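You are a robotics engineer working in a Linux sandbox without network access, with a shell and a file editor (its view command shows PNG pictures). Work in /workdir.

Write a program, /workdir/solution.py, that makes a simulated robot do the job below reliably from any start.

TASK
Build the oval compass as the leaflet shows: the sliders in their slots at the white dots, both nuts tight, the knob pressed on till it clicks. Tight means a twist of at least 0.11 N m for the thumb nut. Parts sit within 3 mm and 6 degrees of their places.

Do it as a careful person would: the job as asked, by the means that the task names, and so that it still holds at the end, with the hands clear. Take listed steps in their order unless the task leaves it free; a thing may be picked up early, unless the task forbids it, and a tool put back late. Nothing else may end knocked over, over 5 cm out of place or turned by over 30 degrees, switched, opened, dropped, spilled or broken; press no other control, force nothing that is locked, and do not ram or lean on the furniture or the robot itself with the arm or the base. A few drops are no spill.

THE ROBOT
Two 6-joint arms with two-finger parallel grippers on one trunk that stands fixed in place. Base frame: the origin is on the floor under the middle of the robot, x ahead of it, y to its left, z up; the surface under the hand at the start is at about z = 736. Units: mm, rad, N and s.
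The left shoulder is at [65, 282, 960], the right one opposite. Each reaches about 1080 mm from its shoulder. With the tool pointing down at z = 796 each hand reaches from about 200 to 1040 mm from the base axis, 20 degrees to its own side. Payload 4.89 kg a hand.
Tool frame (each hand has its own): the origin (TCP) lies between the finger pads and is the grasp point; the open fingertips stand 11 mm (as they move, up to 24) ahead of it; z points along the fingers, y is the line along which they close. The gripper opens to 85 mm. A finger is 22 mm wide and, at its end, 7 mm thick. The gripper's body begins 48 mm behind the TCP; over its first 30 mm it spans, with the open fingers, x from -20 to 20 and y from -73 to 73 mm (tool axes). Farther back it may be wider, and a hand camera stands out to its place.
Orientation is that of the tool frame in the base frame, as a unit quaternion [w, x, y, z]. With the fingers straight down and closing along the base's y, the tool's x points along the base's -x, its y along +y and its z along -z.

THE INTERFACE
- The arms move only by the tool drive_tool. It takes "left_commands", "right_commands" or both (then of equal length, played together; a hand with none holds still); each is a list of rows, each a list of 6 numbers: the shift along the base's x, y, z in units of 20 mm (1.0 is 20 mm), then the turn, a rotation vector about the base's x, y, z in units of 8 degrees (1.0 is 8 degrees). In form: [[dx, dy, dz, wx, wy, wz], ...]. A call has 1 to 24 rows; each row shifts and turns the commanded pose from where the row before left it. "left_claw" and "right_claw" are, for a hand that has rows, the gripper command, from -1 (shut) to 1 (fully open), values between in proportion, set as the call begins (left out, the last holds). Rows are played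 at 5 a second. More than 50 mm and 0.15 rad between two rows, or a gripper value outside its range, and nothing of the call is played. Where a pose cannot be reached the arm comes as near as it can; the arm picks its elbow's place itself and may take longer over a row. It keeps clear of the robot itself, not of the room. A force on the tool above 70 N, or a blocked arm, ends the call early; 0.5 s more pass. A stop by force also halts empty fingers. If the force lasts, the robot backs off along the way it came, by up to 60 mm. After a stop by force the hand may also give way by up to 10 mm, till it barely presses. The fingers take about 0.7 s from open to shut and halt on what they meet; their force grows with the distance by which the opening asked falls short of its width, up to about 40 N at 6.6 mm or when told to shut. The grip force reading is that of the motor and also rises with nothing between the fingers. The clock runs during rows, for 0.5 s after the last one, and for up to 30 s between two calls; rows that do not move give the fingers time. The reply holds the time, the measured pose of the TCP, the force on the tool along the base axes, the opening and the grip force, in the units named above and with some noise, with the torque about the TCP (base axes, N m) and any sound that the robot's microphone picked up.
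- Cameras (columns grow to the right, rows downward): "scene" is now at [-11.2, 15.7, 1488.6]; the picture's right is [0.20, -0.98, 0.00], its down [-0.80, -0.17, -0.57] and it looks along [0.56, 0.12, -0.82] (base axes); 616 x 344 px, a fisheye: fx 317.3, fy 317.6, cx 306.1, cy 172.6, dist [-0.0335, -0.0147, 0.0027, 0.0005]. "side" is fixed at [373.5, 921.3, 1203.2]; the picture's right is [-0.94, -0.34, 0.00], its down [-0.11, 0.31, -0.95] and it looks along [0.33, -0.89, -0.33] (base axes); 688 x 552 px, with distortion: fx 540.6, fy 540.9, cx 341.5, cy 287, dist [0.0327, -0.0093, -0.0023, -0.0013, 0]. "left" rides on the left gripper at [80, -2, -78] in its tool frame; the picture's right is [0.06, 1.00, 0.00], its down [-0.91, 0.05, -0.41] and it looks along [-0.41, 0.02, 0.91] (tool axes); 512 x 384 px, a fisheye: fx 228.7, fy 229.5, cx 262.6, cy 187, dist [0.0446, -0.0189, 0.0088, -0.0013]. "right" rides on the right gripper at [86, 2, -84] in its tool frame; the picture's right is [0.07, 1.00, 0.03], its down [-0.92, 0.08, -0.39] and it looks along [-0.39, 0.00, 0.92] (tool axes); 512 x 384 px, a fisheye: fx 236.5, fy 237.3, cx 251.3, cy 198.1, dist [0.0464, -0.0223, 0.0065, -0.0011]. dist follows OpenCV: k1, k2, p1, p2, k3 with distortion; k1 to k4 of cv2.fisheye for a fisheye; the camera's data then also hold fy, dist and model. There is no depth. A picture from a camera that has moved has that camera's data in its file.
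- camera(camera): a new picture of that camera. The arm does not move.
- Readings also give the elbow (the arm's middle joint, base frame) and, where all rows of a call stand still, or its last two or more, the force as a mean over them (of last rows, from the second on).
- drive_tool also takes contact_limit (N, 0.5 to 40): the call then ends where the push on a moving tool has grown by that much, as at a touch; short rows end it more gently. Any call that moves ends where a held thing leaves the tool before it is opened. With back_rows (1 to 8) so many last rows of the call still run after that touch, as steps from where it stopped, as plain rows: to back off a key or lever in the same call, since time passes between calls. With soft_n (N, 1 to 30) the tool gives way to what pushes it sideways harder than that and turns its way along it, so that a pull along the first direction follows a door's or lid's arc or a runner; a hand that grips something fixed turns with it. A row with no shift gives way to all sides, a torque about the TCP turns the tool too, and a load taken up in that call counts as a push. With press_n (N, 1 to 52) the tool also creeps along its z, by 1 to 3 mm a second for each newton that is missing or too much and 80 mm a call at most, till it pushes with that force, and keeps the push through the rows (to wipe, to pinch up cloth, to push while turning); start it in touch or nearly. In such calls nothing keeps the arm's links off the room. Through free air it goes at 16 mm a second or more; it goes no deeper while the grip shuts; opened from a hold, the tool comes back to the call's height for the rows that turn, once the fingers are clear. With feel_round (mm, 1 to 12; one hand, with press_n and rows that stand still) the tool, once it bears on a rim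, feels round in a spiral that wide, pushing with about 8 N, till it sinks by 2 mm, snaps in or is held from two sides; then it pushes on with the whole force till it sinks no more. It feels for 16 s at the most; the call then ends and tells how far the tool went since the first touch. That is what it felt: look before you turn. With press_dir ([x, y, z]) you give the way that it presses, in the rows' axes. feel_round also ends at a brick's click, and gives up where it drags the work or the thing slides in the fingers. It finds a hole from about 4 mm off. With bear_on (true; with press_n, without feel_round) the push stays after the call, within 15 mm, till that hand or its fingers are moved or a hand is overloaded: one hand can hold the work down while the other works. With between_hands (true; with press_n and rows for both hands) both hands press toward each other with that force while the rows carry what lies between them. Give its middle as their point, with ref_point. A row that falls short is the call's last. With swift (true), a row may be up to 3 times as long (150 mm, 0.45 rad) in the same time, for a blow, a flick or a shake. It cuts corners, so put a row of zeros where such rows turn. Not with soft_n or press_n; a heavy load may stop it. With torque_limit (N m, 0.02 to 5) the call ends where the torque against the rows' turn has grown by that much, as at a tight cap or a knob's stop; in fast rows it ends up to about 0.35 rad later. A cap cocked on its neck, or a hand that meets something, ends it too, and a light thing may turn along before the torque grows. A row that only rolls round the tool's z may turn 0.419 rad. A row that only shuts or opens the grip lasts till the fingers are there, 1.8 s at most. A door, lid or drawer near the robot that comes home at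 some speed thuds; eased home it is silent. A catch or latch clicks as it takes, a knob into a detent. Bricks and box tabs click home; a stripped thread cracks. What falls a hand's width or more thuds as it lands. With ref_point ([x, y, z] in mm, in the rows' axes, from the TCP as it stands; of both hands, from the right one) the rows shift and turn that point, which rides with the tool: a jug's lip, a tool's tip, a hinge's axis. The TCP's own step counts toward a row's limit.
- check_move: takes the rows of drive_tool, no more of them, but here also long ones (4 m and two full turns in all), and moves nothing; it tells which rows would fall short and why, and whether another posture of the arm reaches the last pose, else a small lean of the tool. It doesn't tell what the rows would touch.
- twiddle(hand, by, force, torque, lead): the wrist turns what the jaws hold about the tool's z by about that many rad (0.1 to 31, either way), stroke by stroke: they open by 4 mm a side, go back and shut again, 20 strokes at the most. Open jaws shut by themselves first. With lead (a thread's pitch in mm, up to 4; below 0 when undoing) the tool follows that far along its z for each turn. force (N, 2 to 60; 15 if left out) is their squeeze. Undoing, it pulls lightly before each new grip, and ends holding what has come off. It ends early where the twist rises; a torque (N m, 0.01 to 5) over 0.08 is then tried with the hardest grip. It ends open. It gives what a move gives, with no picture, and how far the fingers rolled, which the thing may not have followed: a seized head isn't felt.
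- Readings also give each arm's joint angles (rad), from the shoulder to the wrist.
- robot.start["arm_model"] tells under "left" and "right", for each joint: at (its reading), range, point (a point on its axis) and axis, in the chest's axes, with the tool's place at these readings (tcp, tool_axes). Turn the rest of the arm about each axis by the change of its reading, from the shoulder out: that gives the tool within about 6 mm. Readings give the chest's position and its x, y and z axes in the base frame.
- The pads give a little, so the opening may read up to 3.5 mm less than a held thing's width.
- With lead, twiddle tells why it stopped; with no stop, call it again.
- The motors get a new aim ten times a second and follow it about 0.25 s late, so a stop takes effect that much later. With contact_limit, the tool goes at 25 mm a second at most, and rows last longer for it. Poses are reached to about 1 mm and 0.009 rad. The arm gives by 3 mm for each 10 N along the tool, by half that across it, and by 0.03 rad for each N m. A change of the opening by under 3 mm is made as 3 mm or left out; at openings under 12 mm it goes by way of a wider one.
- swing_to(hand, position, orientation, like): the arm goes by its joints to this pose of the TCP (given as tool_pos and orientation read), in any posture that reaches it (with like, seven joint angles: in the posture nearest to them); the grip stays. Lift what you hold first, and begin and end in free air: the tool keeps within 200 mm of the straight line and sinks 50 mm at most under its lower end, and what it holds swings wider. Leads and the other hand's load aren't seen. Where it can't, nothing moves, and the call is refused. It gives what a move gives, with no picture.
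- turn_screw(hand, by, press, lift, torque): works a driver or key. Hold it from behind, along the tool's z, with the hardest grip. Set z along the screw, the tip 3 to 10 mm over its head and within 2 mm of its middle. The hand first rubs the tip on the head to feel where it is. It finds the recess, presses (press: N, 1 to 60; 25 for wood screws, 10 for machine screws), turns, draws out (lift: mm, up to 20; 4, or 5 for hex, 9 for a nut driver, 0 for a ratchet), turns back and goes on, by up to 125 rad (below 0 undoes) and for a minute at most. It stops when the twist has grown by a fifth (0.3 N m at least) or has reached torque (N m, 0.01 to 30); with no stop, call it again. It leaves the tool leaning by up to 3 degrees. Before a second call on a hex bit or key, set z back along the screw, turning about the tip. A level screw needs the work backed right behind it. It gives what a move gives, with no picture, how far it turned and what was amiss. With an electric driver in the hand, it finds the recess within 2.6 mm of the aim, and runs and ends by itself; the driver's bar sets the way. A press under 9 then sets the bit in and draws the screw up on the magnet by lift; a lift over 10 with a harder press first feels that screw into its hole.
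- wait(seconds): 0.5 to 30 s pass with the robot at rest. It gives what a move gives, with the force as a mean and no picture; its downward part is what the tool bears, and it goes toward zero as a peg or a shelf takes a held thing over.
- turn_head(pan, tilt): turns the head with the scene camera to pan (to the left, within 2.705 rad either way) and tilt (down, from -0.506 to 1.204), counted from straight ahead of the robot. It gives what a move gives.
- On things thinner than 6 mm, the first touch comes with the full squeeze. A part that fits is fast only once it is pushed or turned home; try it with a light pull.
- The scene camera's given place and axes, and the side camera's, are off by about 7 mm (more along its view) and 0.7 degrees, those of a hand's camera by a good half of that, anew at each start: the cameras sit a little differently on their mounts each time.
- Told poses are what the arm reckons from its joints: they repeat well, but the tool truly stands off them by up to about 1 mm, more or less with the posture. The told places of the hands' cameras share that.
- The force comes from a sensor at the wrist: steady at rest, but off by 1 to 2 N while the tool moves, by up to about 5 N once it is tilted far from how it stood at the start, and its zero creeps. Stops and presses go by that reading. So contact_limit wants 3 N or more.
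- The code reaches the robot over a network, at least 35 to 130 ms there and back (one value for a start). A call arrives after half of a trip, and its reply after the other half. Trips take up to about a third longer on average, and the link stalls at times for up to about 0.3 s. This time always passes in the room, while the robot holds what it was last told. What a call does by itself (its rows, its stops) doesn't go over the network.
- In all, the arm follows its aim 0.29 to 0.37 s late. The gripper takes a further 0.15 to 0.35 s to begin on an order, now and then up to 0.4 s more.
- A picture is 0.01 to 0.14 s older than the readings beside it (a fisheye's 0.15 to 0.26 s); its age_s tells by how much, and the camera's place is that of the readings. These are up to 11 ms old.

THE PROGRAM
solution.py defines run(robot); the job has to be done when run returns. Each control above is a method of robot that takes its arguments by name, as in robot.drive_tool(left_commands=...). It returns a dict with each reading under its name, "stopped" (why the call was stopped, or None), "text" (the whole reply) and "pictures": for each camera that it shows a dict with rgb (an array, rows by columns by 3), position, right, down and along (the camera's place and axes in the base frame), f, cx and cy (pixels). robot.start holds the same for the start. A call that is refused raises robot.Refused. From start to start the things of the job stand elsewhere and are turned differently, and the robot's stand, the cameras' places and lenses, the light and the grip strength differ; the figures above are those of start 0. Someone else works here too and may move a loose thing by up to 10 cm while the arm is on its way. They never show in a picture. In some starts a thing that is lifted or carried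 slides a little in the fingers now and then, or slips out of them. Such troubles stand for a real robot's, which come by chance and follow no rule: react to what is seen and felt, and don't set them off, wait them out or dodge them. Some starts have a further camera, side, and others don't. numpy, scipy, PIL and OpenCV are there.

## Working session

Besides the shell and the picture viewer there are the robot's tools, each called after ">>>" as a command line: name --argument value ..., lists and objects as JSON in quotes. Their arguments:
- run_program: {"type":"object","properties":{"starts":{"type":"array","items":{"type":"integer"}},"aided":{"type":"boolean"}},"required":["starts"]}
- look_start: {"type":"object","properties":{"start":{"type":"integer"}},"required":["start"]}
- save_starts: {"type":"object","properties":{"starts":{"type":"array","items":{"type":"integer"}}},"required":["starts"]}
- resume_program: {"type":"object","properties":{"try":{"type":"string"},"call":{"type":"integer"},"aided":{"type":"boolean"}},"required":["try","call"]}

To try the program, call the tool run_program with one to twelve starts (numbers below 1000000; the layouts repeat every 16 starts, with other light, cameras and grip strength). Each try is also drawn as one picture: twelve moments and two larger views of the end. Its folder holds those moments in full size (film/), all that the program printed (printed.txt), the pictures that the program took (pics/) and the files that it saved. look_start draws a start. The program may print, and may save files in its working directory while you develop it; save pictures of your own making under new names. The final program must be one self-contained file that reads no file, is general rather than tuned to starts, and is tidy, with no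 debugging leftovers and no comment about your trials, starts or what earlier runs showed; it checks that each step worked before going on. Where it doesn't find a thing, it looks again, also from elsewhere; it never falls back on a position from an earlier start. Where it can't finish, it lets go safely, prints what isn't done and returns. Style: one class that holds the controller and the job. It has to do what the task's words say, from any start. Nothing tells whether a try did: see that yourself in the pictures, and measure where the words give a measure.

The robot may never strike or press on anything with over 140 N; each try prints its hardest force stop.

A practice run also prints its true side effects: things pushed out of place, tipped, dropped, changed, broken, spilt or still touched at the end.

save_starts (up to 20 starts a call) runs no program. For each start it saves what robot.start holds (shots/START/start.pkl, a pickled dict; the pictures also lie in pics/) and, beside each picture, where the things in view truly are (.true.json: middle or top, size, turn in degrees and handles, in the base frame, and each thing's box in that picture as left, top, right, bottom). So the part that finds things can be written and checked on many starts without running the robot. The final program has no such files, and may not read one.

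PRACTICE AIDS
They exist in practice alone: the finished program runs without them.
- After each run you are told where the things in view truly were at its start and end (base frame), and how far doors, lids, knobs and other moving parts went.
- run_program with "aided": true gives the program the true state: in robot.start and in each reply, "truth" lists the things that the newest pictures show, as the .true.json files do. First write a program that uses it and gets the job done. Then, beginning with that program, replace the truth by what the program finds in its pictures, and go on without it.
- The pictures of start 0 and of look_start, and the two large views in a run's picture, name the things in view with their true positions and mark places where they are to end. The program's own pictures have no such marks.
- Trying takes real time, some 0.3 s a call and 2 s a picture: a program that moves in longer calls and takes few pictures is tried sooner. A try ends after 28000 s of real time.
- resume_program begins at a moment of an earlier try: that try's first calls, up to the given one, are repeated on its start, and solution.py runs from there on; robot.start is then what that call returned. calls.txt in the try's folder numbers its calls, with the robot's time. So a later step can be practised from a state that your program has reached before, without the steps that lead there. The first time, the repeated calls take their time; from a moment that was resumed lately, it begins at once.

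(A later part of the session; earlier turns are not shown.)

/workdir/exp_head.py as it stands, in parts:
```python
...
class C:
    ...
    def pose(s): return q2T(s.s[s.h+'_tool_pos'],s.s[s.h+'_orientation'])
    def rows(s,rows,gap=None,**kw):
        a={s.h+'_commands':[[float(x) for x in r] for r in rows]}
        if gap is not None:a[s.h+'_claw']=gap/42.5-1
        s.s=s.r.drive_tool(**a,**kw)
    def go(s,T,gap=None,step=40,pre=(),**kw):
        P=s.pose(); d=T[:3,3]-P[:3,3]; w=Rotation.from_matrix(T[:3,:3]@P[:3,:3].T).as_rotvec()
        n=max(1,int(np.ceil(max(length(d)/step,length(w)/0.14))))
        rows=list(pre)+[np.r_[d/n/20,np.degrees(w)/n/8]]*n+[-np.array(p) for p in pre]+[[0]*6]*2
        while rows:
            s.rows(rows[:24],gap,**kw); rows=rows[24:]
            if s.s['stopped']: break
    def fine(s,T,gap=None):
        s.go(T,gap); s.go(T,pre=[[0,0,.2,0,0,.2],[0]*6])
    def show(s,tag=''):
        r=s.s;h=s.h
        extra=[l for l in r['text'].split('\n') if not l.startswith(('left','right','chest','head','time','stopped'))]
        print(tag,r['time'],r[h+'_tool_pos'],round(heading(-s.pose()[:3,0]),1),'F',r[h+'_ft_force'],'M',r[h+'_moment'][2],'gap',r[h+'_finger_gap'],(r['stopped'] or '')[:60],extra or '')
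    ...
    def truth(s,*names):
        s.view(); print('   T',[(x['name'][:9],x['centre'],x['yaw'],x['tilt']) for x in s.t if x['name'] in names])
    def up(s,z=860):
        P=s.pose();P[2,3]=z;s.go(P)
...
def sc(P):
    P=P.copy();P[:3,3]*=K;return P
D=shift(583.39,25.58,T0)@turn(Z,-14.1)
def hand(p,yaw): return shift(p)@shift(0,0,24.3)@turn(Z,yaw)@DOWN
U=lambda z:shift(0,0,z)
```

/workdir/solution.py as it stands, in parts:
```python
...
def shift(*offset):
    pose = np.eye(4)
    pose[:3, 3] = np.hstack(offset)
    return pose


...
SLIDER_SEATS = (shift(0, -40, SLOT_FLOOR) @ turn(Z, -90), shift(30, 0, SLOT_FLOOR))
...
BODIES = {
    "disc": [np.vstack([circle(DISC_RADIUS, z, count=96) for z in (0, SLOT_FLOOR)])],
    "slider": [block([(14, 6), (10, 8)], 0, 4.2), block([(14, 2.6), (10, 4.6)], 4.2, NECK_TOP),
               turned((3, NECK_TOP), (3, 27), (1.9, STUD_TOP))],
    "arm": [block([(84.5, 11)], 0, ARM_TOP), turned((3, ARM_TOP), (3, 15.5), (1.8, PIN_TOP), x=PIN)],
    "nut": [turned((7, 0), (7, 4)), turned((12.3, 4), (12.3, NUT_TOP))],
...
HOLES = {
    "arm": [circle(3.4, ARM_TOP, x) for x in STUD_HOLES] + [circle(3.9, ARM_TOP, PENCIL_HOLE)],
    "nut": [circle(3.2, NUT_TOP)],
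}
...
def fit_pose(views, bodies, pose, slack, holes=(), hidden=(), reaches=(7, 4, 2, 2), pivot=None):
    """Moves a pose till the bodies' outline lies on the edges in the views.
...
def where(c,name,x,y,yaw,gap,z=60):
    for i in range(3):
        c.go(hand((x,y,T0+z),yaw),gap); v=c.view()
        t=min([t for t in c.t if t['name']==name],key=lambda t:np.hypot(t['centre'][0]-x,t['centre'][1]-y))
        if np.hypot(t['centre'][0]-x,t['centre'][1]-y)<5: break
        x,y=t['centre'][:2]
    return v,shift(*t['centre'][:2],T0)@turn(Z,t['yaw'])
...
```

```bash
cd /workdir && cat exp_head.py && tail -n +$(( $(cat src/a_*.py src/b_*.py exp_head.py | wc -l) + 1 )) solution.py && cat runs/012_start14/printed.txt | cut -c1-260 | tail -60
```

```text
import pickle
XX={'left':np.array([2.19,-3.31,5.08,-0.21,0.08,0.02]),'right':np.array([-1.03,2.56,9.44,-0.39,0.2,-0.84])}
def q2T(p,q):
    T=shift(p);T[:3,:3]=Rotation.from_quat([q[1],q[2],q[3],q[0]]).as_matrix();return T
class C:
    def __init__(s,robot): s.r=robot; s.s=robot.start; s.h='right'
    def pose(s): return q2T(s.s[s.h+'_tool_pos'],s.s[s.h+'_orientation'])
    def rows(s,rows,gap=None,**kw):
        a={s.h+'_commands':[[float(x) for x in r] for r in rows]}
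        if gap is not None:a[s.h+'_claw']=gap/42.5-1
        s.s=s.r.drive_tool(**a,**kw)
    def go(s,T,gap=None,step=40,pre=(),**kw):
        P=s.pose(); d=T[:3,3]-P[:3,3]; w=Rotation.from_matrix(T[:3,:3]@P[:3,:3].T).as_rotvec()
        n=max(1,int(np.ceil(max(length(d)/step,length(w)/0.14))))
        rows=list(pre)+[np.r_[d/n/20,np.degrees(w)/n/8]]*n+[-np.array(p) for p in pre]+[[0]*6]*2
        while rows:
            s.rows(rows[:24],gap,**kw); rows=rows[24:]
            if s.s['stopped']: break
    def fine(s,T,gap=None):
        s.go(T,gap); s.go(T,pre=[[0,0,.2,0,0,.2],[0]*6])
    def show(s,tag=''):
        r=s.s;h=s.h
        extra=[l for l in r['text'].split('\n') if not l.startswith(('left','right','chest','head','time','stopped'))]
        print(tag,r['time'],r[h+'_tool_pos'],round(heading(-s.pose()[:3,0]),1),'F',r[h+'_ft_force'],'M',r[h+'_moment'][2],'gap',r[h+'_finger_gap'],(r['stopped'] or '')[:60],extra or '')
    def view(s):
        r=s.r.camera(camera=s.h); v=read_picture(r['pictures'][s.h]);x=XX[s.h];v.pose=v.told@shift(x[:3])@spin(x[3:]/100)
        rr=length(np.dstack(np.meshgrid(np.arange(512),np.arange(384)))-v.centre)/v.focal[0]
        v.clear=(rr<1.08)&~grow(draw(v,[carry(s.pose(),b) for b in gripper_bodies(s.s[s.h+'_finger_gap'])]),2)
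        s.t=r.get('truth',[]); return v
    def truth(s,*names):
        s.view(); print('   T',[(x['name'][:9],x['centre'],x['yaw'],x['tilt']) for x in s.t if x['name'] in names])
    def up(s,z=860):
        P=s.pose();P[2,3]=z;s.go(P)
K=.9943;T0=745.7
def sc(P):
    P=P.copy();P[:3,3]*=K;return P
D=shift(583.39,25.58,T0)@turn(Z,-14.1)
def hand(p,yaw): return shift(p)@shift(0,0,24.3)@turn(Z,yaw)@DOWN
U=lambda z:shift(0,0,z)
def where(c,name,x,y,yaw,gap,z=60):
    for i in range(3):
        c.go(hand((x,y,T0+z),yaw),gap); v=c.view()
        t=min([t for t in c.t if t['name']==name],key=lambda t:np.hypot(t['centre'][0]-x,t['centre'][1]-y))
        if np.hypot(t['centre'][0]-x,t['centre'][1]-y)<5: break
        x,y=t['centre'][:2]
    return v,shift(*t['centre'][:2],T0)@turn(Z,t['yaw'])
def run(robot):
    c=C(robot); c.h='left'; c.go(shift(500,380,1000)@DOWN); c.h='right'
    for (x,y,yaw),seat in zip([(664.56,-72.25,120.2),(718,-104,63)],SLIDER_SEATS):
        v,P=where(c,'stud slider',x,y,yaw,40)
        P,m=fit_pose([v],[b*K for b in BODIES['slider']],P,(9,9,0,0,0,9))
        G=hand((0,0,11.5),0)
        c.fine(P@G,24); c.rows([[0]*6],0); G=np.linalg.inv(P)@c.pose(); G=hand((G[0,3],0,G[2,3]-24.3),0)
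        c.up(); S=D@sc(seat)@turn(Z,180 if seat is SLIDER_SEATS[0] else 0); out=(D@sc(seat))[:3,0]; r0=length(seat[:2,3])
        E=shift(out*(71-r0)*K)@S@G
        c.go(U(50)@E); c.fine(U(3)@E); c.go(U(-2)@E,step=1,contact_limit=3); c.show(f'down {E[2,3]:.1f}')
        Sg=S@G; Sg[2,3]=c.pose()[2,3]
        c.go(Sg,step=3,contact_limit=4); c.show(f'in {Sg[:3,3].round(1)}')
        c.rows([[0]*6],20); c.up(); c.view()
    v,P=where(c,'drawing arm',877,-10,0,45)
    P,m=fit_pose([v],[b*K for b in BODIES['arm']],P,(9,9,0,0,0,9),[h*K for h in HOLES['arm']]); G=hand((-15,0,1),0)
    c.fine(P@G); c.rows([[0]*6],0); c.up()
    S=D@sc(ARM_SEAT)@G
    c.go(U(70)@S); c.fine(U(23)@S); c.view(); c.go(U(-3)@S,step=2,contact_limit=5); c.show(f'arm {S[:3,3].round(1)}')
    c.rows([[0]*6],35); c.up(); c.view()
    c.h='left'; H=shift(carry(D,[0,63,15]))@turn(Z,-104)@turn(Y,-38)@DOWN@shift(0,0,-24.3)
    c.go(U(60)@H,0); c.go(U(5)@H); c.go(U(-8)@H,step=1.5,contact_limit=4); c.show(f'hold {H[2,3]:.1f}')
    c.rows([[0]*6]*5,press_n=15,press_dir=[0,0,-1],bear_on=True); c.show('bear'); c.h='right'
    for (x,y),seat,tq in zip([(633.1,-126.4),(789,-124)],SLIDER_SEATS,(0.16,0.3)):
        v,P=where(c,'thumb nut',x,y,40,45)
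        P,m=fit_pose([v],[b*K for b in BODIES['nut']],shift(P[:3,3]),(9,9,0,0,0,0),[h*K for h in HOLES['nut']])
        G=hand((0,0,5),40); c.fine(P@G); c.rows([[0]*6],0); c.up()
        S=shift((D@sc(seat))[:3,3])@U(28.5*K)@G
        c.go(U(50)@S); c.fine(U(3)@S); c.go(U(-15)@S,step=1,contact_limit=4); c.show(f'nut {S[:3,3].round(1)}')
        for i in range(4):
            c.s=robot.twiddle(hand='right',by=31,force=15,torque=tq,lead=1.0); c.show("tw"); print(c.s['left_ft_force'],[k for k in c.s if k not in robot.start])
            if c.s['stopped'] or 'twist' in c.s['text']: break
        c.up(); c.truth('slotted disc','thumb nut','drawing arm')
    c.h='left'; c.up(); c.go(shift(500,380,1000)@DOWN); c.h='right'
    v,P=where(c,'guide knob',735,25,40,45)
    P,m=fit_pose([v],[b*K for b in BODIES['knob']],shift(P[:3,3]),(9,9,0,0,0,0))
    G=hand((0,0,6),40); c.fine(P@G); c.rows([[0]*6],0); c.show('grip'); c.up()
    S=shift(carry(D@sc(ARM_SEAT),np.array([PIN,0,ARM_TOP])*K))@G
    c.go(U(50)@S); c.fine(U(14)@S); c.view(); c.go(U(-3)@S,step=1,contact_limit=4); c.show(f'knob {S[:3,3].round(1)}')
    for f in (10,20,30,45):
        c.rows([[0]*6]*5,press_n=f); c.show(f'press{f}')
    c.rows([[0]*6],35); c.up(900); c.truth('guide knob','drawing arm')
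    v,P=where(c,'collared pencil',915,-150,20,30,110)
    P,m=fit_pose([v],[b*K for b in BODIES['pencil'][:2]],shift(P[:3,3])@U(14.5),(9,9,0,0,0,0))
    G=hand((0,0,42),20); c.fine(P@G); c.rows([[0]*6],0); c.up(900)
    S=shift(carry(D@sc(ARM_SEAT),np.array([PENCIL_HOLE,0,ARM_TOP-21])*K))@G
    c.go(U(70)@S); c.fine(U(24)@S); c.view(); c.go(U(-4)@S,step=2,contact_limit=4); c.show(f'pencil {S[:3,3].round(1)}')
    c.rows([[0]*6],35); c.up(900); c.truth('collared pencil','drawing arm')
down 789.3 21.5 [566.5, -42.0, 789.1] 76.1 F [0.1, 0.7, 0.6] M 0.01 gap 5.7 stopped in row 6 (right hand): the force on the tool changed 
in [573.7 -13.1 789.1] 24.6 [573.9, -13.2, 789.1] 76.1 F [0.1, 0.1, -0.1] M -0.02 gap 5.7  
down 788.9 46.0 [651.7, 8.6, 789.3] -14.3 F [0.3, 0.1, 0.8] M -0.02 gap 5.7 stopped in row 7 (right hand): the force on the tool changed 
in [612.3  18.3 789.3] 50.0 [612.0, 18.6, 789.2] -14.3 F [0.5, 0.1, 0.1] M -0.02 gap 5.7  
arm [618.   23.  787.4] 73.5 [618.5, 22.9, 787.1] 39.0 F [0.2, 0.5, 0.6] M 0.01 gap 22.0 stopped in row 16 (right hand): the force on the tool change 
hold 779.8 84.1 [602.7, 100.9, 778.4] -103.9 F [0.2, -0.4, 1.3] M 0.01 gap 0.0 stopped in row 7 (left hand): the force on the tool changed  
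bear 85.8 [602.8, 101.5, 776.8] -104.0 F [-3.4, -0.4, 14.7] M -0.04 gap 0.0  
nut [573.7 -13.  811.3] 102.8 [573.8, -13.3, 811.6] 40.0 F [0.4, 0.6, 1.4] M 0.0 gap 24.3 stopped in row 7 (right hand): the force on the tool changed 
tw 170.8 [573.9, -11.8, 810.1] -120.5 F [0.0, 0.6, 0.1] M 0.01 gap 37.2  ['fingers rolled: 18.5', 'strokes: 7']
[-3.7, 3.0, 14.0] ['left_mean force', 'left_still pressing with', 'right_mean force', 'fingers rolled', 'strokes']
tw 235.6 [571.3, -11.8, 808.7] -121.3 F [0.2, 0.4, 0.0] M -0.01 gap 37.2  ['fingers rolled: 15.708', 'strokes: 6']
[-3.6, 2.4, 14.4] ['left_mean force', 'left_still pressing with', 'right_mean force', 'fingers rolled', 'strokes']
tw 260.7 [571.3, -12.3, 809.0] -7.3 F [0.4, 0.3, -0.3] M 0.0 gap 36.9 the twist at the wrist rose to the torque asked for ['fingers rolled: 1.92', 'strokes: 3']
[-1.5, 2.5, 13.6] ['left_mean force', 'left_still pressing with', 'right_mean force', 'fingers rolled', 'strokes']
   T [('slotted d', [581.0, 28.0, 758.0], -16.0, 5), ('drawing a', [617.0, 41.0, 773.0], 48.0, 6), ('thumb nut', [789.0, -124.0, 753.0], 100.0, 0), ('thumb nut', [569.0, -13.0, 784.0], 137.0, 5)]
nut [612.3  18.3 811.3] 280.9 [611.5, 18.5, 812.2] 39.8 F [0.8, 1.1, 2.0] M -0.01 gap 24.7 stopped in row 6 (right hand): the force on the tool changed 
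tw 302.6 [609.2, 20.1, 812.5] 59.7 F [-0.3, 0.9, 1.3] M 0.01 gap 0.0 the grip shut on nothing ['fingers rolled: 2.793', 'strokes: 2']
[-2.1, 3.1, 15.1] ['left_mean force', 'left_still pressing with', 'right_mean force', 'fingers rolled', 'strokes']
   T [('slotted d', [581.0, 28.0, 758.0], -16.0, 5), ('drawing a', [607.0, 46.0, 773.0], 57.0, 6), ('thumb nut', [614.0, 22.0, 776.0], -86.0, 38), ('thumb nut', [568.0, -14.0, 784.0], 140.0, 5)]
grip 317.4 [734.7, 24.9, 776.5] 39.8 F [0.2, 0.8, 0.4] M 0.02 gap 17.5  
knob [643.2  43.4 798.4] 329.3 [643.1, 43.5, 795.4] 39.7 F [0.3, 0.0, 0.4] M 0.01 gap 17.5  
press10 331.0 [643.2, 43.6, 792.1] 39.7 F [-1.2, -0.5, 9.3] M 0.03 gap 17.5  
press20 332.8 [645.1, 44.5, 790.0] 39.7 F [3.0, -0.1, 18.3] M 0.01 gap 17.5  
press30 334.6 [647.7, 45.6, 785.6] 39.7 F [7.3, 4.5, 24.9] M 0.01 gap 17.5  
press45 336.3 [647.8, 45.5, 785.3] 39.7 F [2.8, 1.3, 45.8] M 0.02 gap 17.5  
   T [('drawing a', [603.0, 45.0, 770.0], 62.0, 0), ('guide kno', [646.0, 44.0, 767.0], -72.0, 18)]
pencil [685.7  77.8 813.5] 361.1 [685.9, 78.1, 811.9] 20.0 F [0.2, 0.4, 0.6] M 0.01 gap 7.2 stopped in row 16 (right hand): the force on the tool change 
   T [('drawing a', [603.0, 45.0, 770.0], 62.0, 0), ('collared ', [655.0, 62.0, 758.0], -121.0, 74)]
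```

```bash
cd /workdir && ls runs/012_start14 runs/012_start14/film runs/012_start14/pics && cat runs/012_start14/calls.txt | cut -c1-150 | head -150 | tail -100
```

```text
runs/012_start14:
calls.txt
film
film.png
pics
printed.txt
solution.py

runs/012_start14/film:
00_0s.png
01_12s.png
02_30s.png
03_42s.png
04_56s.png
05_74s.png
06_86s.png
07_103s.png
08_236s.png
09_275s.png
10_336s.png
11_364s.png

runs/012_start14/pics:
000_left.json
000_left.png
000_right.json
000_right.png
000_scene.json
000_scene.png
000_side.json
000_side.png
004_right.json
004_right.png
019_right.json
019_right.png
022_right.json
022_right.png
037_right.json
037_right.png
040_right.json
040_right.png
050_right.json
050_right.png
055_right.json
055_right.png
063_right.json
063_right.png
082_right.json
082_right.png
084_right.json
084_right.png
097_right.json
097_right.png
101_right.json
101_right.png
110_right.json
110_right.png
119_right.json
119_right.png
121_right.json
121_right.png
130_right.json
130_right.png
134_right.json
134_right.png
10 19.6 s drive_tool
11 21.5 s drive_tool
12 24.6 s drive_tool
13 26.2 s drive_tool
14 27.7 s drive_tool
15 27.9 s camera
16 30.0 s drive_tool
17 30.2 s camera
18 31.8 s drive_tool
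19 33.9 s drive_tool
20 35.5 s drive_tool
21 37.0 s drive_tool
22 40.2 s drive_tool
23 41.8 s drive_tool
24 43.9 s drive_tool
25 46.0 s drive_tool
26 50.0 s drive_tool
27 51.3 s drive_tool
28 52.9 s drive_tool
29 53.0 s camera
30 55.6 s drive_tool
31 55.7 s camera
32 57.4 s drive_tool
33 59.5 s drive_tool
34 61.5 s drive_tool
35 63.3 s drive_tool
36 65.8 s drive_tool
37 67.4 s drive_tool
38 69.6 s drive_tool
39 69.7 s camera
40 73.5 s drive_tool
41 74.9 s drive_tool
42 76.4 s drive_tool
43 76.6 s camera
44 80.5 s drive_tool
45 82.1 s drive_tool
46 84.1 s drive_tool
47 85.8 s drive_tool
48 87.8 s drive_tool
49 87.9 s camera
50 89.5 s drive_tool
51 91.7 s drive_tool
52 93.3 s drive_tool
53 95.0 s drive_tool
54 97.0 s drive_tool
55 98.6 s drive_tool
56 100.7 s drive_tool
57 102.8 s drive_tool
58 170.8 s twiddle
59 235.6 s twiddle
60 260.7 s twiddle
61 262.3 s drive_tool
62 262.4 s camera
63 265.0 s drive_tool
64 265.1 s camera
65 266.7 s drive_tool
66 268.9 s drive_tool
67 271.1 s drive_tool
68 272.8 s drive_tool
69 275.2 s drive_tool
70 276.8 s drive_tool
71 278.9 s drive_tool
72 280.9 s drive_tool
73 302.6 s twiddle
74 304.1 s drive_tool
75 304.2 s camera
76 306.0 s drive_tool
77 310.0 s drive_tool
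78 311.9 s drive_tool
79 312.1 s camera
80 313.6 s drive_tool
81 315.8 s drive_tool
82 317.4 s drive_tool
83 319.1 s drive_tool
84 320.9 s drive_tool
85 322.2 s drive_tool
86 324.4 s drive_tool
87 324.5 s camera
88 329.3 s drive_tool
89 331.0 s drive_tool
90 332.8 s drive_tool
91 334.6 s drive_tool
92 336.3 s drive_tool
93 338.5 s drive_tool
94 340.3 s drive_tool
95 340.4 s camera
96 343.4 s drive_tool
97 343.5 s camera
98 345.1 s drive_tool
99 347.3 s drive_tool
100 348.9 s drive_tool
101 350.4 s drive_tool
102 353.4 s drive_tool
103 354.9 s drive_tool
104 357.1 s drive_tool
105 357.2 s camera
106 361.1 s drive_tool
107 362.4 s drive_tool
108 364.2 s drive_tool
109 364.3 s camera
```

View /workdir/runs/012_start14/film.png

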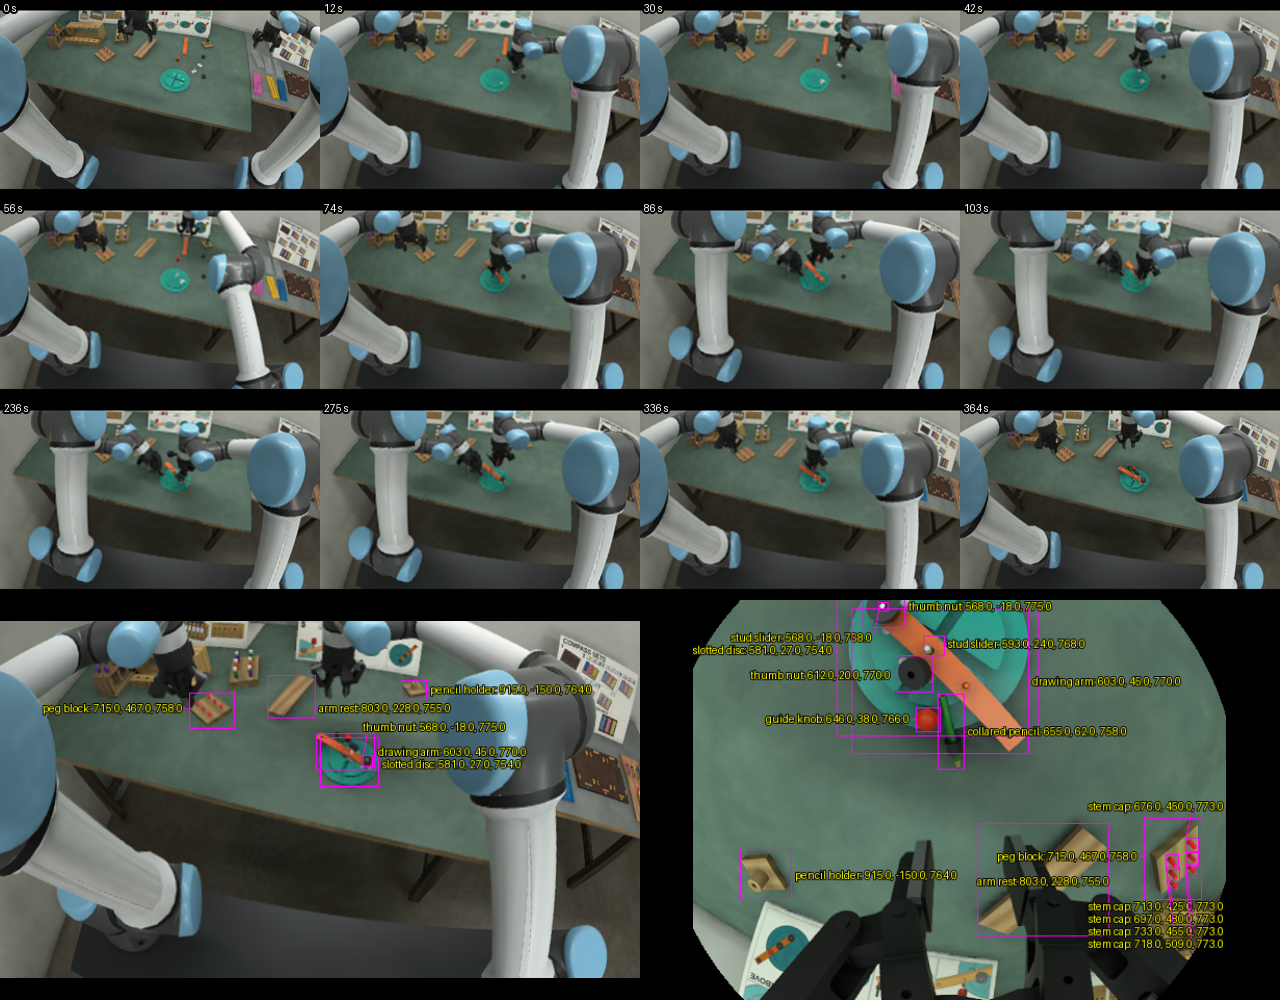

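```bash
cd /workdir && python -c "
import cv2,numpy as np
ims=[cv2.imread(f'runs/012_start14/pics/{n}_right.png') for n in ('050','055','082','097')]
ims=[cv2.resize(i[60:330,90:420],None,fx=2,fy=2,interpolation=cv2.INTER_CUBIC) for i in ims]
cv2.imwrite('tmp/a.png',np.vstack([np.hstack(ims[:2]),np.hstack(ims[2:])]))
"; cat tmp/dev.py tmp/cal.py tmp/list.py
```

```text
import sys,glob,pickle,json,os
src=''.join(open(f).read() for f in sorted(glob.glob('/workdir/src/[a-y]_*.py')))
exec(compile(src,'sol','exec'))
def q2T(p,q):
    T=shift(p);T[:3,:3]=Rotation.from_quat([q[1],q[2],q[3],q[0]]).as_matrix();return T
def save(name,ims,cols=3):
    ims=list(ims)
    while len(ims)%cols: ims.append(np.zeros_like(ims[0]))
    cv2.imwrite(name,np.vstack([np.hstack(ims[i:i+cols]) for i in range(0,len(ims),cols)])[...,::-1].astype(np.uint8))
PAL=dict(table=(40,70,40),light=(255,255,255),dark=(140,60,200),green=(0,255,0),teal=(0,200,220),warm=(255,130,0))
def classes(v):
    im=np.zeros(v.rgb.shape,np.uint8);im[v.clear]=110
    for k,c in PAL.items(): im[v.masks[k]]=c
    return im
def overlay(v,bodies,pose,holes=(),size=300,half=None):
    placed=[carry(pose,b) for b in bodies]
    _,px,_,_=outline(v,placed,[carry(pose,h) for h in holes],1.0)
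    c=(px.min(0)+px.max(0))/2; half=half or np.ptp(px,axis=0).max()/2+10; s=size/2/half
    M=np.array([[s,0,size/2-s*c[0]],[0,s,size/2-s*c[1]]])
    im=v.rgb.copy(); im[grow(v.clear,1)&~v.clear]=(0,0,255)
    im=cv2.warpAffine(im,M,(size,size),flags=cv2.INTER_CUBIC).clip(0,255).astype(np.uint8)
    for p in px*s+M[:,2]: cv2.circle(im,tuple(np.round(p).astype(int)),1,(255,0,255),-1)
    return im[::-1,::-1].copy()
import sys;sys.path.insert(0,'tmp')
from cam import *
import pickle
from scipy.spatial.transform import Rotation as Rot
from scipy.optimize import least_squares
d='runs/008_start14/'
q2m=lambda q:Rot.from_quat([q[1],q[2],q[3],q[0]]).as_matrix()
def dots(c):
    im=c.rgb.astype(np.float32)
    teal=(np.minimum(im[...,1],im[...,2])-im[...,0])/(im.max(2)+20)>0.25
    n,lab,st,_=cv2.connectedComponentsWithStats((~teal).astype(np.uint8),connectivity=4)
    out=[]
    for i in range(1,n):
        x,y,w,h,a=st[i]
        if not 8<a<400 or im[lab==i].mean()<110: continue
        m=cv2.dilate((lab==i).astype(np.uint8),np.ones((5,5)))>0
        ring=(cv2.dilate(m.astype(np.uint8),np.ones((3,3)))>0)&~m
        g=im@np.array([.299,.587,.114])
        lo=np.median(g[ring]);hi=np.percentile(g[lab==i],70)
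        wgt=np.clip(((g-lo)/(hi-lo)-.2)/.6,0,1)*m
        ys,xs=np.mgrid[:384,:512]
        out.append(((wgt*xs).sum()/wgt.sum(),(wgt*ys).sum()/wgt.sum()))
    return np.array(out)
def calib(h,verbose=True):
    cams=[Cam(pickle.load(open(d+f'cal_{h}{i}.pkl','rb'))['pictures'][h]) for i in range(9)]
    P0=cams[0].onz(dots(cams[0]),762); P0=P0[np.linalg.norm(P0[:,:2]-[583,26],axis=1)<60]
    obs=[]
    for i,c in enumerate(cams):
        for uv in dots(c):
            e=np.linalg.norm(P0-c.onz(uv,762),axis=1)
            if e.min()<13: obs.append((i,e.argmin(),uv))
    import copy
    def cor(c,x):
        c=copy.copy(c);c.p=c.p+c.R@x[:3];c.R=c.R@Rot.from_rotvec(x[3:6]/100).as_matrix()
        if len(x)>18: c.f*=1+x[18]/100;c.fy*=1+x[18]/100
        if len(x)>19: c.cx+=x[19];c.cy+=x[20]
        return c
    def res(x):
        P=x[6:18].reshape(4,3)
        return np.concatenate([cor(cams[i],x).proj(P[j])-uv for i,j,uv in obs])
    for extra in (3,1,0):
        r=least_squares(res,np.r_[np.zeros(6),P0.ravel(),np.zeros(extra)],loss='soft_l1',f_scale=.3)
        sd=np.sqrt(np.diag(np.linalg.inv(r.jac.T@r.jac)))*r.fun.std()
        if verbose:print(h,len(obs),'rms',r.fun.std().round(3),r.x[:6].round(2),r.x[18:].round(2),'sd',sd[:6].round(2),sd[18:].round(2),'z',r.x[8:18:3].round(2))
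    if verbose:print(r.x[6:18].reshape(4,3).round(2))
    return [cor(c,r.x) for c in cams],r.x[6:18].reshape(4,3)
if __name__=='__main__':
    for h in ('left','right'): calib(h)
    for t,dd,s in pickle.load(open(d+'log.pkl','rb')):
        print(t,s['left_tool_pos'],(Rot.from_matrix(q2m(s['left_orientation'])@np.diag([-1.,1,-1])).as_rotvec()*1000).round())
import json,glob,pickle,sys
for s in map(int,sys.argv[1:]):
    st=pickle.load(open(f'shots/{s}/start.pkl','rb'))
    print('==',s,st['left_tool_pos'],st['right_tool_pos'],st['head pan, tilt'],list(st['pictures']))
    seen={}
    for f in glob.glob(f'shots/{s}/pics/*.true.json'):
        for t in json.load(open(f))['things']:
            seen[(t['name'],tuple(t['centre']))]=t
    for k in sorted(seen):
        t=seen[k]
        if t['name'] in('stem cap','lead tube'):continue
        print('  ',t['name'],t['centre'],t['size'],t['yaw'],t['tilt'],t['foot_top_z'],{a:b for a,b in t.items() if a not in('name','centre','size','yaw','tilt','foot_top_z','box')} or '')
```

View /workdir/tmp/a.png

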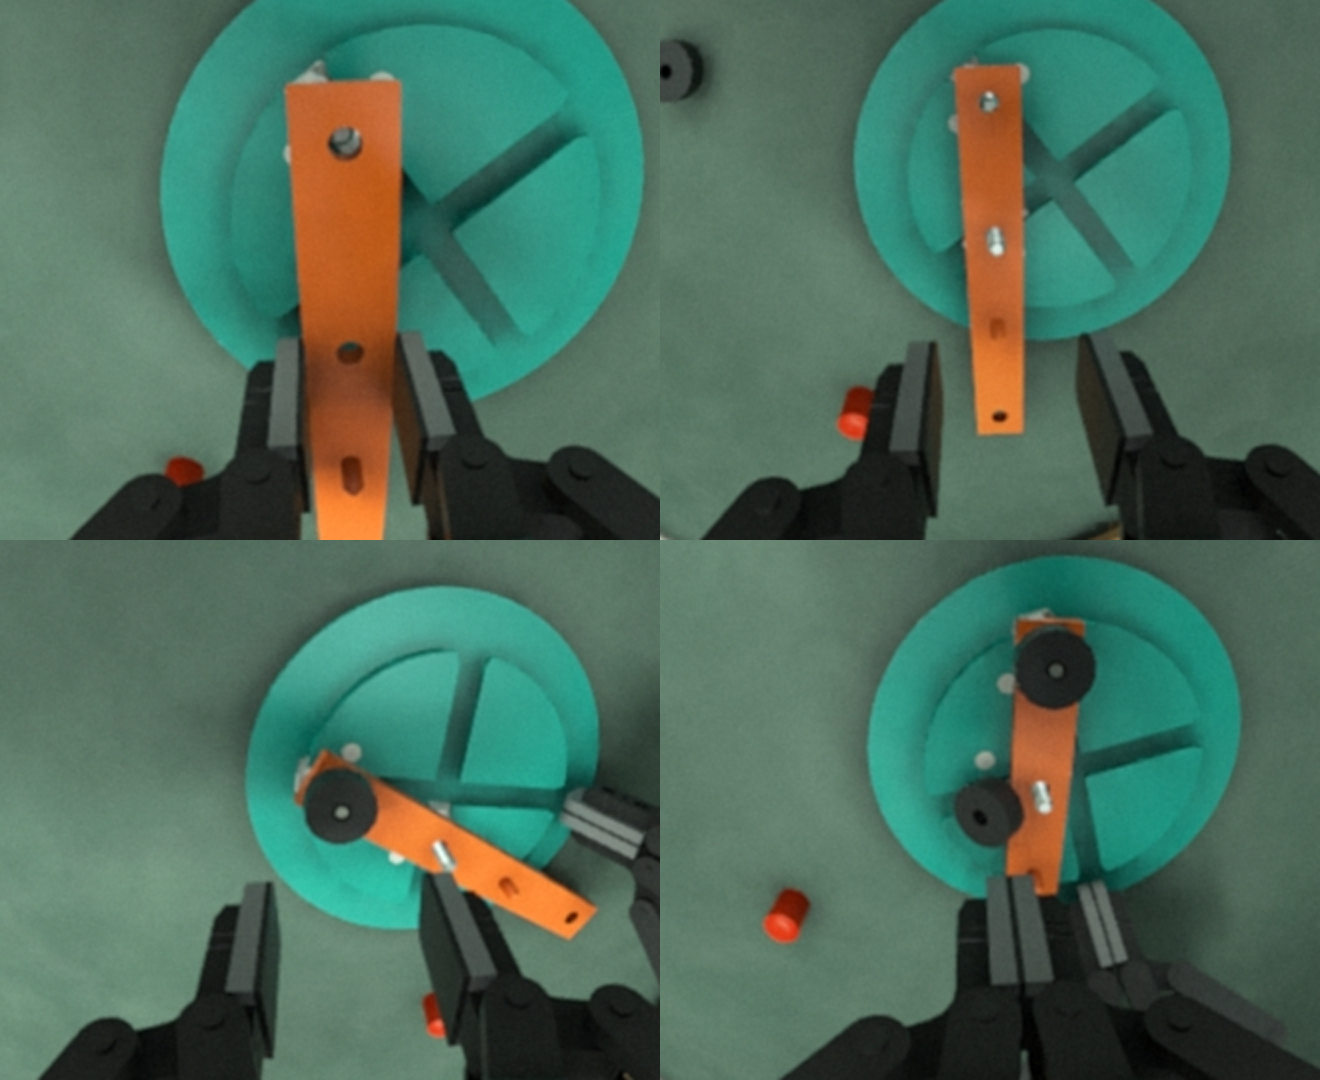

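```bash
cd /workdir && cat > tmp/run.py <<'EOF'
def roll(c,rad,step,gap=None,lead=0,**kw):
    n=int(np.ceil(abs(rad)/step)); z=c.pose()[:3,2]
    c.rows([[0]*6]*lead+[np.r_[0,0,0,np.array([0,0,-1])*np.degrees(rad/n)/8]]*n,gap,**kw)
def run(robot):
    c=C(robot); c.h='right'
    if 'right_tool_pos' not in c.s: c.s=robot.wait(seconds=0.5)
    q6=lambda:c.s['right_joint angles'][6]
    for (x,y),seat,top in zip([(633.1,-126.4),(789,-124)],SLIDER_SEATS,(0.2,1.0)):
        v,P=where(c,'thumb nut',x,y,40,45)
        P,m=fit_pose([v],[b*K for b in BODIES['nut']],shift(P[:3,3]),(9,9,0,0,0,0),[h*K for h in HOLES['nut']])
        G=hand((0,0,5),40); c.fine(P@G); c.rows([[0]*6],0); c.up()
        S=shift((D@sc(seat))[:3,3])@U(28.5*K)@G
        c.go(U(50)@S); c.fine(U(3)@S); c.go(U(-15)@S,step=1,contact_limit=4); c.show(f'nut {S[:3,3].round(1)} q6 {q6()}')
        for i in range(10):
            roll(c,2.8-q6(),0.4,21,lead=1,press_n=4,torque_limit=0.05); c.show(f'st q6 {q6()}')
            if c.s['stopped']: break
            c.rows([[0]*6],34); roll(c,-2.8-q6(),0.4); c.rows([[0]*6],21)
        c.truth('slotted disc','thumb nut','drawing arm')
        c.rows([[0]*6],34); roll(c,-2-q6(),0.4); c.rows([[0]*6],0); c.rows([[0]*6]*4,press_n=15); c.show('press')
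        m0=c.s['right_moment'][2]
        for i in range(30):
            roll(c,0.06,0.03,press_n=15); print(q6(),c.s['right_moment'][2],c.s['right_ft_force'][2],c.s['stopped'],[l for l in c.s['text'].split('\n') if 'sound' in l or 'hear' in l])
            if abs(c.s['right_moment'][2]-m0)>top: break
        c.rows([[0]*6],34); c.up(); c.truth('slotted disc','thumb nut','drawing arm','stud slider')
    print(c.t)
EOF
cat src/a_*.py src/b_*.py exp_head.py tmp/run.py > solution.py
```

```text
(no output)
```

>>> resume_program --try "012_start14" --call 42 --aided true

```text
start 14: the program crashed; ended at 76 s after 0 calls; force stops 0; side effects: none; picture: runs/013_start14/film.png
truly, at the start (base frame, mm): slotted disc middle [583.0, 26.0, 754.0], turned -14.0 degrees; stud slider middle [664.0, -72.0, 760.0], turned 120.0 degrees; stud slider middle [718.0, -104.0, 760.0], turned 63.0 degrees; drawing arm middle [877.0, -10.0, 754.0], turned -1.0 degrees; collared pencil middle [915.0, -150.0, 798.0], turned -62.0 degrees; thumb nut middle [789.0, -124.0, 753.0], turned 100.0 degrees; thumb nut middle [633.0, -126.0, 753.0], turned 60.0 degrees; guide knob middle [735.0, 25.0, 758.0], turned -68.0 degrees; set case middle [654.0, -465.0, 751.0], turned -100.0 degrees; set case middle [649.0, -576.0, 751.0], turned -85.0 degrees; case lid middle [870.0, -508.0, 753.0], turned -81.0 degrees; arm rest middle [803.0, 228.0, 755.0], turned -108.0 degrees; stem cap middle [713.0, 425.0, 773.0], turned -125.0 degrees; stem cap middle [676.0, 450.0, 773.0], turned -125.0 degrees; stem cap middle [733.0, 455.0, 773.0], turned -125.0 degrees; stem cap middle [697.0, 480.0, 773.0], turned -125.0 degrees
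truly, at the end (base frame, mm): slotted disc middle [583.0, 26.0, 754.0], turned -14.0 degrees; stud slider middle [574.0, -14.0, 768.0], turned 76.0 degrees; stud slider middle [612.0, 18.0, 768.0], turned -14.0 degrees; drawing arm middle [630.0, 33.0, 770.0], turned 39.0 degrees; collared pencil middle [915.0, -150.0, 798.0], turned -62.0 degrees; thumb nut middle [789.0, -124.0, 753.0], turned 100.0 degrees; thumb nut middle [633.0, -126.0, 753.0], turned 60.0 degrees; guide knob middle [735.0, 25.0, 758.0], turned -68.0 degrees; arm rest middle [803.0, 228.0, 755.0], turned -108.0 degrees; stem cap middle [676.0, 450.0, 773.0], turned -125.0 degrees; stem cap middle [713.0, 425.0, 773.0], turned -125.0 degrees; stem cap middle [697.0, 480.0, 773.0], turned -125.0 degrees; stem cap middle [733.0, 455.0, 773.0], turned -125.0 degrees; peg block middle [715.0, 467.0, 758.0], turned -125.0 degrees; stem cap middle [718.0, 509.0, 773.0], turned -125.0 degrees; stem cap middle [754.0, 484.0, 773.0], turned -125.0 degrees
Traceback (most recent call last):
  File "solution.py", line 413, in run
    v,P=where(c,'thumb nut',x,y,40,45)
        ^^^^^
NameError: name 'where' is not defined
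```

```bash
cd /workdir && sed -n '/^K=.9943/,/^def run/p' runs/012_start14/solution.py | head -n -1 > tmp/h2.py; grep -c where exp_head.py; sed -n '/^def where/,/^def run/p' runs/012_start14/solution.py | head -n -1 >> exp_head.py; cat src/a_*.py src/b_*.py exp_head.py tmp/run.py > solution.py; python -m pyflakes solution.py 2>/dev/null | head; tail -15 exp_head.py
```

```text
0
    def up(s,z=860):
        P=s.pose();P[2,3]=z;s.go(P)
K=.9943;T0=745.7
def sc(P):
    P=P.copy();P[:3,3]*=K;return P
D=shift(583.39,25.58,T0)@turn(Z,-14.1)
def hand(p,yaw): return shift(p)@shift(0,0,24.3)@turn(Z,yaw)@DOWN
U=lambda z:shift(0,0,z)
def where(c,name,x,y,yaw,gap,z=60):
    for i in range(3):
        c.go(hand((x,y,T0+z),yaw),gap); v=c.view()
        t=min([t for t in c.t if t['name']==name],key=lambda t:np.hypot(t['centre'][0]-x,t['centre'][1]-y))
        if np.hypot(t['centre'][0]-x,t['centre'][1]-y)<5: break
        x,y=t['centre'][:2]
    return v,shift(*t['centre'][:2],T0)@turn(Z,t['yaw'])
```

>>> resume_program --try "012_start14" --call 42 --aided true

```text
start 14: the program ran to its end; ended at 211 s after 98 calls; force stops 0; side effects: none; picture: runs/014_start14/film.png
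truly, at the start (base frame, mm): slotted disc middle [583.0, 26.0, 754.0], turned -14.0 degrees; stud slider middle [664.0, -72.0, 760.0], turned 120.0 degrees; stud slider middle [718.0, -104.0, 760.0], turned 63.0 degrees; drawing arm middle [877.0, -10.0, 754.0], turned -1.0 degrees; collared pencil middle [915.0, -150.0, 798.0], turned -62.0 degrees; thumb nut middle [789.0, -124.0, 753.0], turned 100.0 degrees; thumb nut middle [633.0, -126.0, 753.0], turned 60.0 degrees; guide knob middle [735.0, 25.0, 758.0], turned -68.0 degrees; set case middle [654.0, -465.0, 751.0], turned -100.0 degrees; set case middle [649.0, -576.0, 751.0], turned -85.0 degrees; case lid middle [870.0, -508.0, 753.0], turned -81.0 degrees; arm rest middle [803.0, 228.0, 755.0], turned -108.0 degrees; stem cap middle [713.0, 425.0, 773.0], turned -125.0 degrees; stem cap middle [676.0, 450.0, 773.0], turned -125.0 degrees; stem cap middle [733.0, 455.0, 773.0], turned -125.0 degrees; stem cap middle [697.0, 480.0, 773.0], turned -125.0 degrees
truly, at the end (base frame, mm): slotted disc middle [584.0, 26.0, 754.0], turned -14.0 degrees; stud slider middle [574.0, -12.0, 768.0], turned 75.0 degrees; stud slider middle [614.0, 18.0, 768.0], turned -18.0 degrees; drawing arm middle [632.0, 32.0, 770.0], turned 38.0 degrees; collared pencil middle [915.0, -150.0, 798.0], turned -62.0 degrees; thumb nut middle [614.0, 18.0, 781.0], turned -78.0 degrees; thumb nut middle [574.0, -12.0, 781.0], turned -97.0 degrees; guide knob middle [735.0, 25.0, 758.0], turned -68.0 degrees; stem cap middle [676.0, 450.0, 773.0], turned -125.0 degrees; arm rest middle [803.0, 228.0, 755.0], turned -108.0 degrees; stem cap middle [713.0, 425.0, 773.0], turned -125.0 degrees; stem cap middle [697.0, 480.0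, 773.0], turned -125.0 degrees; peg block middle [715.0, 467.0, 758.0], turned -125.0 degrees; stem cap middle [718.0, 509.0, 773.0], turned -125.0 degrees; pencil holder middle [915.0, -150.0, 764.0], turned -62.0 degrees; lead tube middle [853.0, 422.0, 788.0], turned -75.0 degrees
26.0, 754.0], -14.0, 0), ('stud slid', [574.0, -12.0, 768.0], 75.0, 0), ('stud slid', [614.0, 18.0, 768.0], -18.0, 0), ('drawing a', [632.0, 32.0, 770.0], 38.0, 1), ('thumb nut', [614.0, 18.0, 781.0], -78.0, 0), ('thumb nut', [574.0, -12.0, 781.0], -97.0, 0)]
[{'name': 'slotted disc', 'centre': [584.0, 26.0, 754.0], 'size': [155.0, 155.0, 16.0], 'yaw': -14.0, 'tilt': 0, 'foot_top_z': [746.0, 762.0]}, {'name': 'stud slider', 'centre': [574.0, -12.0, 768.0], 'size': [28.0, 16.0, 28.0], 'yaw': 75.0, 'tilt': 0, 'foot_top_z': [754.0, 782.0]}, {'name': 'stud slider', 'centre': [614.0, 18.0, 768.0], 'size': [28.0, 16.0, 28.0], 'yaw': -18.0, 'tilt': 0, 'foot_top_z': [754.0, 782.0]}, {'name': 'drawing arm', 'centre': [632.0, 32.0, 770.0], 'size': [168.0, 22.0, 17.0], 'yaw': 38.0, 'tilt': 1, 'foot_top_z': [760.0, 781.0]}, {'name': 'collared pencil', 'centre': [915.0, -150.0, 798.0], 'size': [16.0, 16.0, 76.0], 'yaw': -62.0, 'tilt': 0, 'foot_top_z': [760.0, 836.0]}, {'name': 'thumb nut', 'centre': [614.0, 18.0, 781.0], 'size': [25.0, 25.0, 14.0], 'yaw': -78.0, 'tilt': 0, 'foot_top_z': [774.0, 788.0]}, {'name': 'thumb nut', 'centre': [574.0, -12.0, 781.0], 'size': [25.0, 25.0, 14.0], 'yaw': -97.0, 'tilt': 0, 'foot_top_z': [774.0, 788.0]}, {'name': 'guide knob', 'centre': [735.0, 25.0, 758.0], 'size': [18.0, 18.0, 24.0], 'yaw': -68.0, 'tilt': 0, 'foot_top_z': [746.0, 770.0]}, {'name': 'stem cap', 'centre': [676.0, 450.0, 773.0], 'size': [8.0, 8.0, 18.0], 'yaw': -125.0, 'tilt': 0, 'foot_top_z': [764.0, 782.0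]}, {'name': 'arm rest', 'centre': [803.0, 228.0, 755.0], 'size': [57.0, 190.0, 19.0], 'yaw': -108.0, 'tilt': 180, 'foot_top_z': [746.0, 764.0]}, {'name': 'stem cap', 'centre': [713.0, 425.0, 773.0], 'size': [8.0, 8.0, 18.0], 'yaw': -125.0, 'tilt': 0, 'foot_top_z': [764.0, 782.0]}, {'name': 'stem cap', 'centre': [697.0, 480.0, 773.0], 'size': [8.0, 8.0, 18.0], 'yaw': -125.0, 'tilt': 0, 'foot_top_z': [764.0, 782.0]}, {'name': 'peg block', 'centre': [715.0, 467.0, 758.0], 'size': [110.0, 90.0, 24.0], 'yaw': -125.0, 'tilt': 0, 'foot_top_z': [746.0, 770.0]}, {'name': 'stem cap', 'centre': [718.0, 509.0, 773.0], 'size': [8.0, 8.0, 18.0], 'yaw': -125.0, 'tilt': 0, 'foot_top_z': [764.0, 782.0]}, {'name': 'pencil holder', 'centre': [915.0, -150.0, 764.0], 'size': [60.0, 60.0, 36.0], 'yaw': -62.0, 'tilt': 0, 'foot_top_z': [746.0, 781.0]}, {'name': 'lead tube', 'centre': [853.0, 422.0, 788.0], 'size': [12.0, 12.0, 55.0], 'yaw': -75.0, 'tilt': 0, 'foot_top_z': [760.0, 815.0]}]
```

```bash
cd /workdir && cut -c1-200 runs/014_start14/printed.txt | awk '/^-?[0-9]/{n++; if(n%4) next} {print}' | head -50
```

```text
nut [573.7 -13.  811.3] q6 -0.239 95.7 [574.1, -13.2, 803.5] 40.1 F [0.0, 0.2, 1.0] M 0.0 gap 24.3 stopped in row 14 (right hand): the force on the tool change 
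st q6 0.677 97.9 [574.1, -13.3, 803.4] -12.4 F [-0.4, 0.2, 1.1] M 0.02 gap 24.3 stopped in row 4 (right hand): the torque grew by the amount 
   T [('slotted d', [583.0, 26.0, 754.0], -14.0, 0), ('drawing a', [630.0, 33.0, 770.0], 39.0, 1), ('thumb nut', [789.0, -124.0, 753.0], 100.0, 0), ('thumb nut', [573.0, -13.0, 781.0], 7.0, 1)]
press 104.5 [574.6, -12.8, 803.0] 141.0 F [-0.7, -0.6, 13.2] M 0.0 gap 23.9  
-1.758 0.03 15.0 None []
-1.522 0.02 15.2 None []
-1.281 0.03 15.0 None []
-1.044 0.03 15.1 None []
-0.799 0.02 15.3 None []
-0.56 0.05 15.0 None []
-0.319 0.04 15.8 None []
   T [('slotted d', [584.0, 26.0, 754.0], -14.0, 0), ('stud slid', [575.0, -11.0, 768.0], 75.0, 0), ('stud slid', [613.0, 19.0, 768.0], -15.0, 0), ('drawing a', [631.0, 33.0, 770.0], 39.0, 1), ('thumb
nut [612.3  18.3 811.3] q6 -0.218 163.3 [612.6, 18.4, 803.6] 40.0 F [0.3, 0.9, 1.0] M 0.01 gap 24.7 stopped in row 14 (right hand): the force on the tool change 
st q6 1.065 166.1 [612.8, 18.1, 803.4] -33.4 F [0.0, 0.7, 0.4] M 0.0 gap 24.7 stopped in row 6 (right hand): the torque grew by the amount 
   T [('slotted d', [584.0, 25.0, 754.0], -14.0, 0), ('drawing a', [630.0, 32.0, 770.0], 39.0, 1), ('thumb nut', [612.0, 18.0, 781.0], 26.0, 0), ('thumb nut', [574.0, -12.0, 781.0], -97.0, 0)]
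press 172.9 [613.3, 18.3, 802.8] 142.0 F [-1.8, -1.7, 15.2] M -0.02 gap 24.7  
-1.885 0.01 15.7 None []
-1.641 0.03 14.7 None []
-1.405 0.04 16.3 None []
-1.162 0.02 15.8 None []
-0.92 0.02 14.0 None []
-0.679 0.04 14.2 None []
-0.436 0.02 14.2 None []
-0.197 0.02 14.0 None []
   T [('slotted d', [584.0, 26.0, 754.0], -14.0, 0), ('stud slid', [574.0, -12.0, 768.0], 75.0, 0), ('stud slid', [614.0, 18.0, 768.0], -18.0, 0), ('drawing a', [632.0, 32.0, 770.0], 38.0, 1), ('thumb
[{'name': 'slotted disc', 'centre': [584.0, 26.0, 754.0], 'size': [155.0, 155.0, 16.0], 'yaw': -14.0, 'tilt': 0, 'foot_top_z': [746.0, 762.0]}, {'name': 'stud slider', 'centre': [574.0, -12.0, 768.0],
```

```bash
cd /workdir && grep -n " 95.7 \| 211\| 210\| 209" runs/014_start14/calls.txt; tail -3 runs/014_start14/calls.txt; cat > tmp/run.py <<'EOF'
def roll(c,rad,step,gap=None,lead=0,**kw):
    n=int(np.ceil(abs(rad)/step)); z=c.pose()[:3,2]
    c.rows([[0]*6]*lead+[np.r_[0,0,0,np.array([0,0,-1])*np.degrees(rad/n)/8]]*n,gap,**kw)
def run(robot):
    c=C(robot); c.h='right'
    if 'right_tool_pos' not in c.s: c.s=robot.wait(seconds=0.5)
    q6=lambda:c.s['right_joint angles'][6]
    for seat,top,step in zip(SLIDER_SEATS,(0.2,1.0),(0.2,0.4)):
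        G=hand((0,0,5),40)
        S=shift((D@sc(seat))[:3,3])@U(28.5*K-7.8)@G
        c.go(U(50)@S,34); c.fine(S); c.rows([[0]*6],21)
        for i in range(10):
            roll(c,2.8-q6(),step,21,lead=1,press_n=8,torque_limit=0.1); c.show(f'st q6 {q6()}')
            if c.s['stopped']: break
            c.rows([[0]*6],34); roll(c,-2.8-q6(),0.4); c.rows([[0]*6],21)
        c.truth('slotted disc','thumb nut','drawing arm')
        c.rows([[0]*6],34); roll(c,-2-q6(),0.4); c.rows([[0]*6],0); c.rows([[0]*6]*4,press_n=15); c.show('press')
        m0=c.s['right_moment'][2]; out=[]
        for i in range(30):
            roll(c,0.06,0.03,press_n=15); out.append(c.s['right_moment'][2]); out+=[l for l in c.s['text'].split('\n') if 'sound' in l or 'hear' in l]
            if abs(c.s['right_moment'][2]-m0)>top: break
        print(out)
        c.rows([[0]*6],34); c.up(); c.truth('slotted disc','thumb nut','drawing arm','stud slider')
EOF
cat src/a_*.py src/b_*.py exp_head.py tmp/run.py > solution.py
```

```text
52:52 95.7 s drive_tool
138:138 209.5 s drive_tool
139:139 211.0 s drive_tool
140:140 211.2 s camera
138 209.5 s drive_tool
139 211.0 s drive_tool
140 211.2 s camera
```

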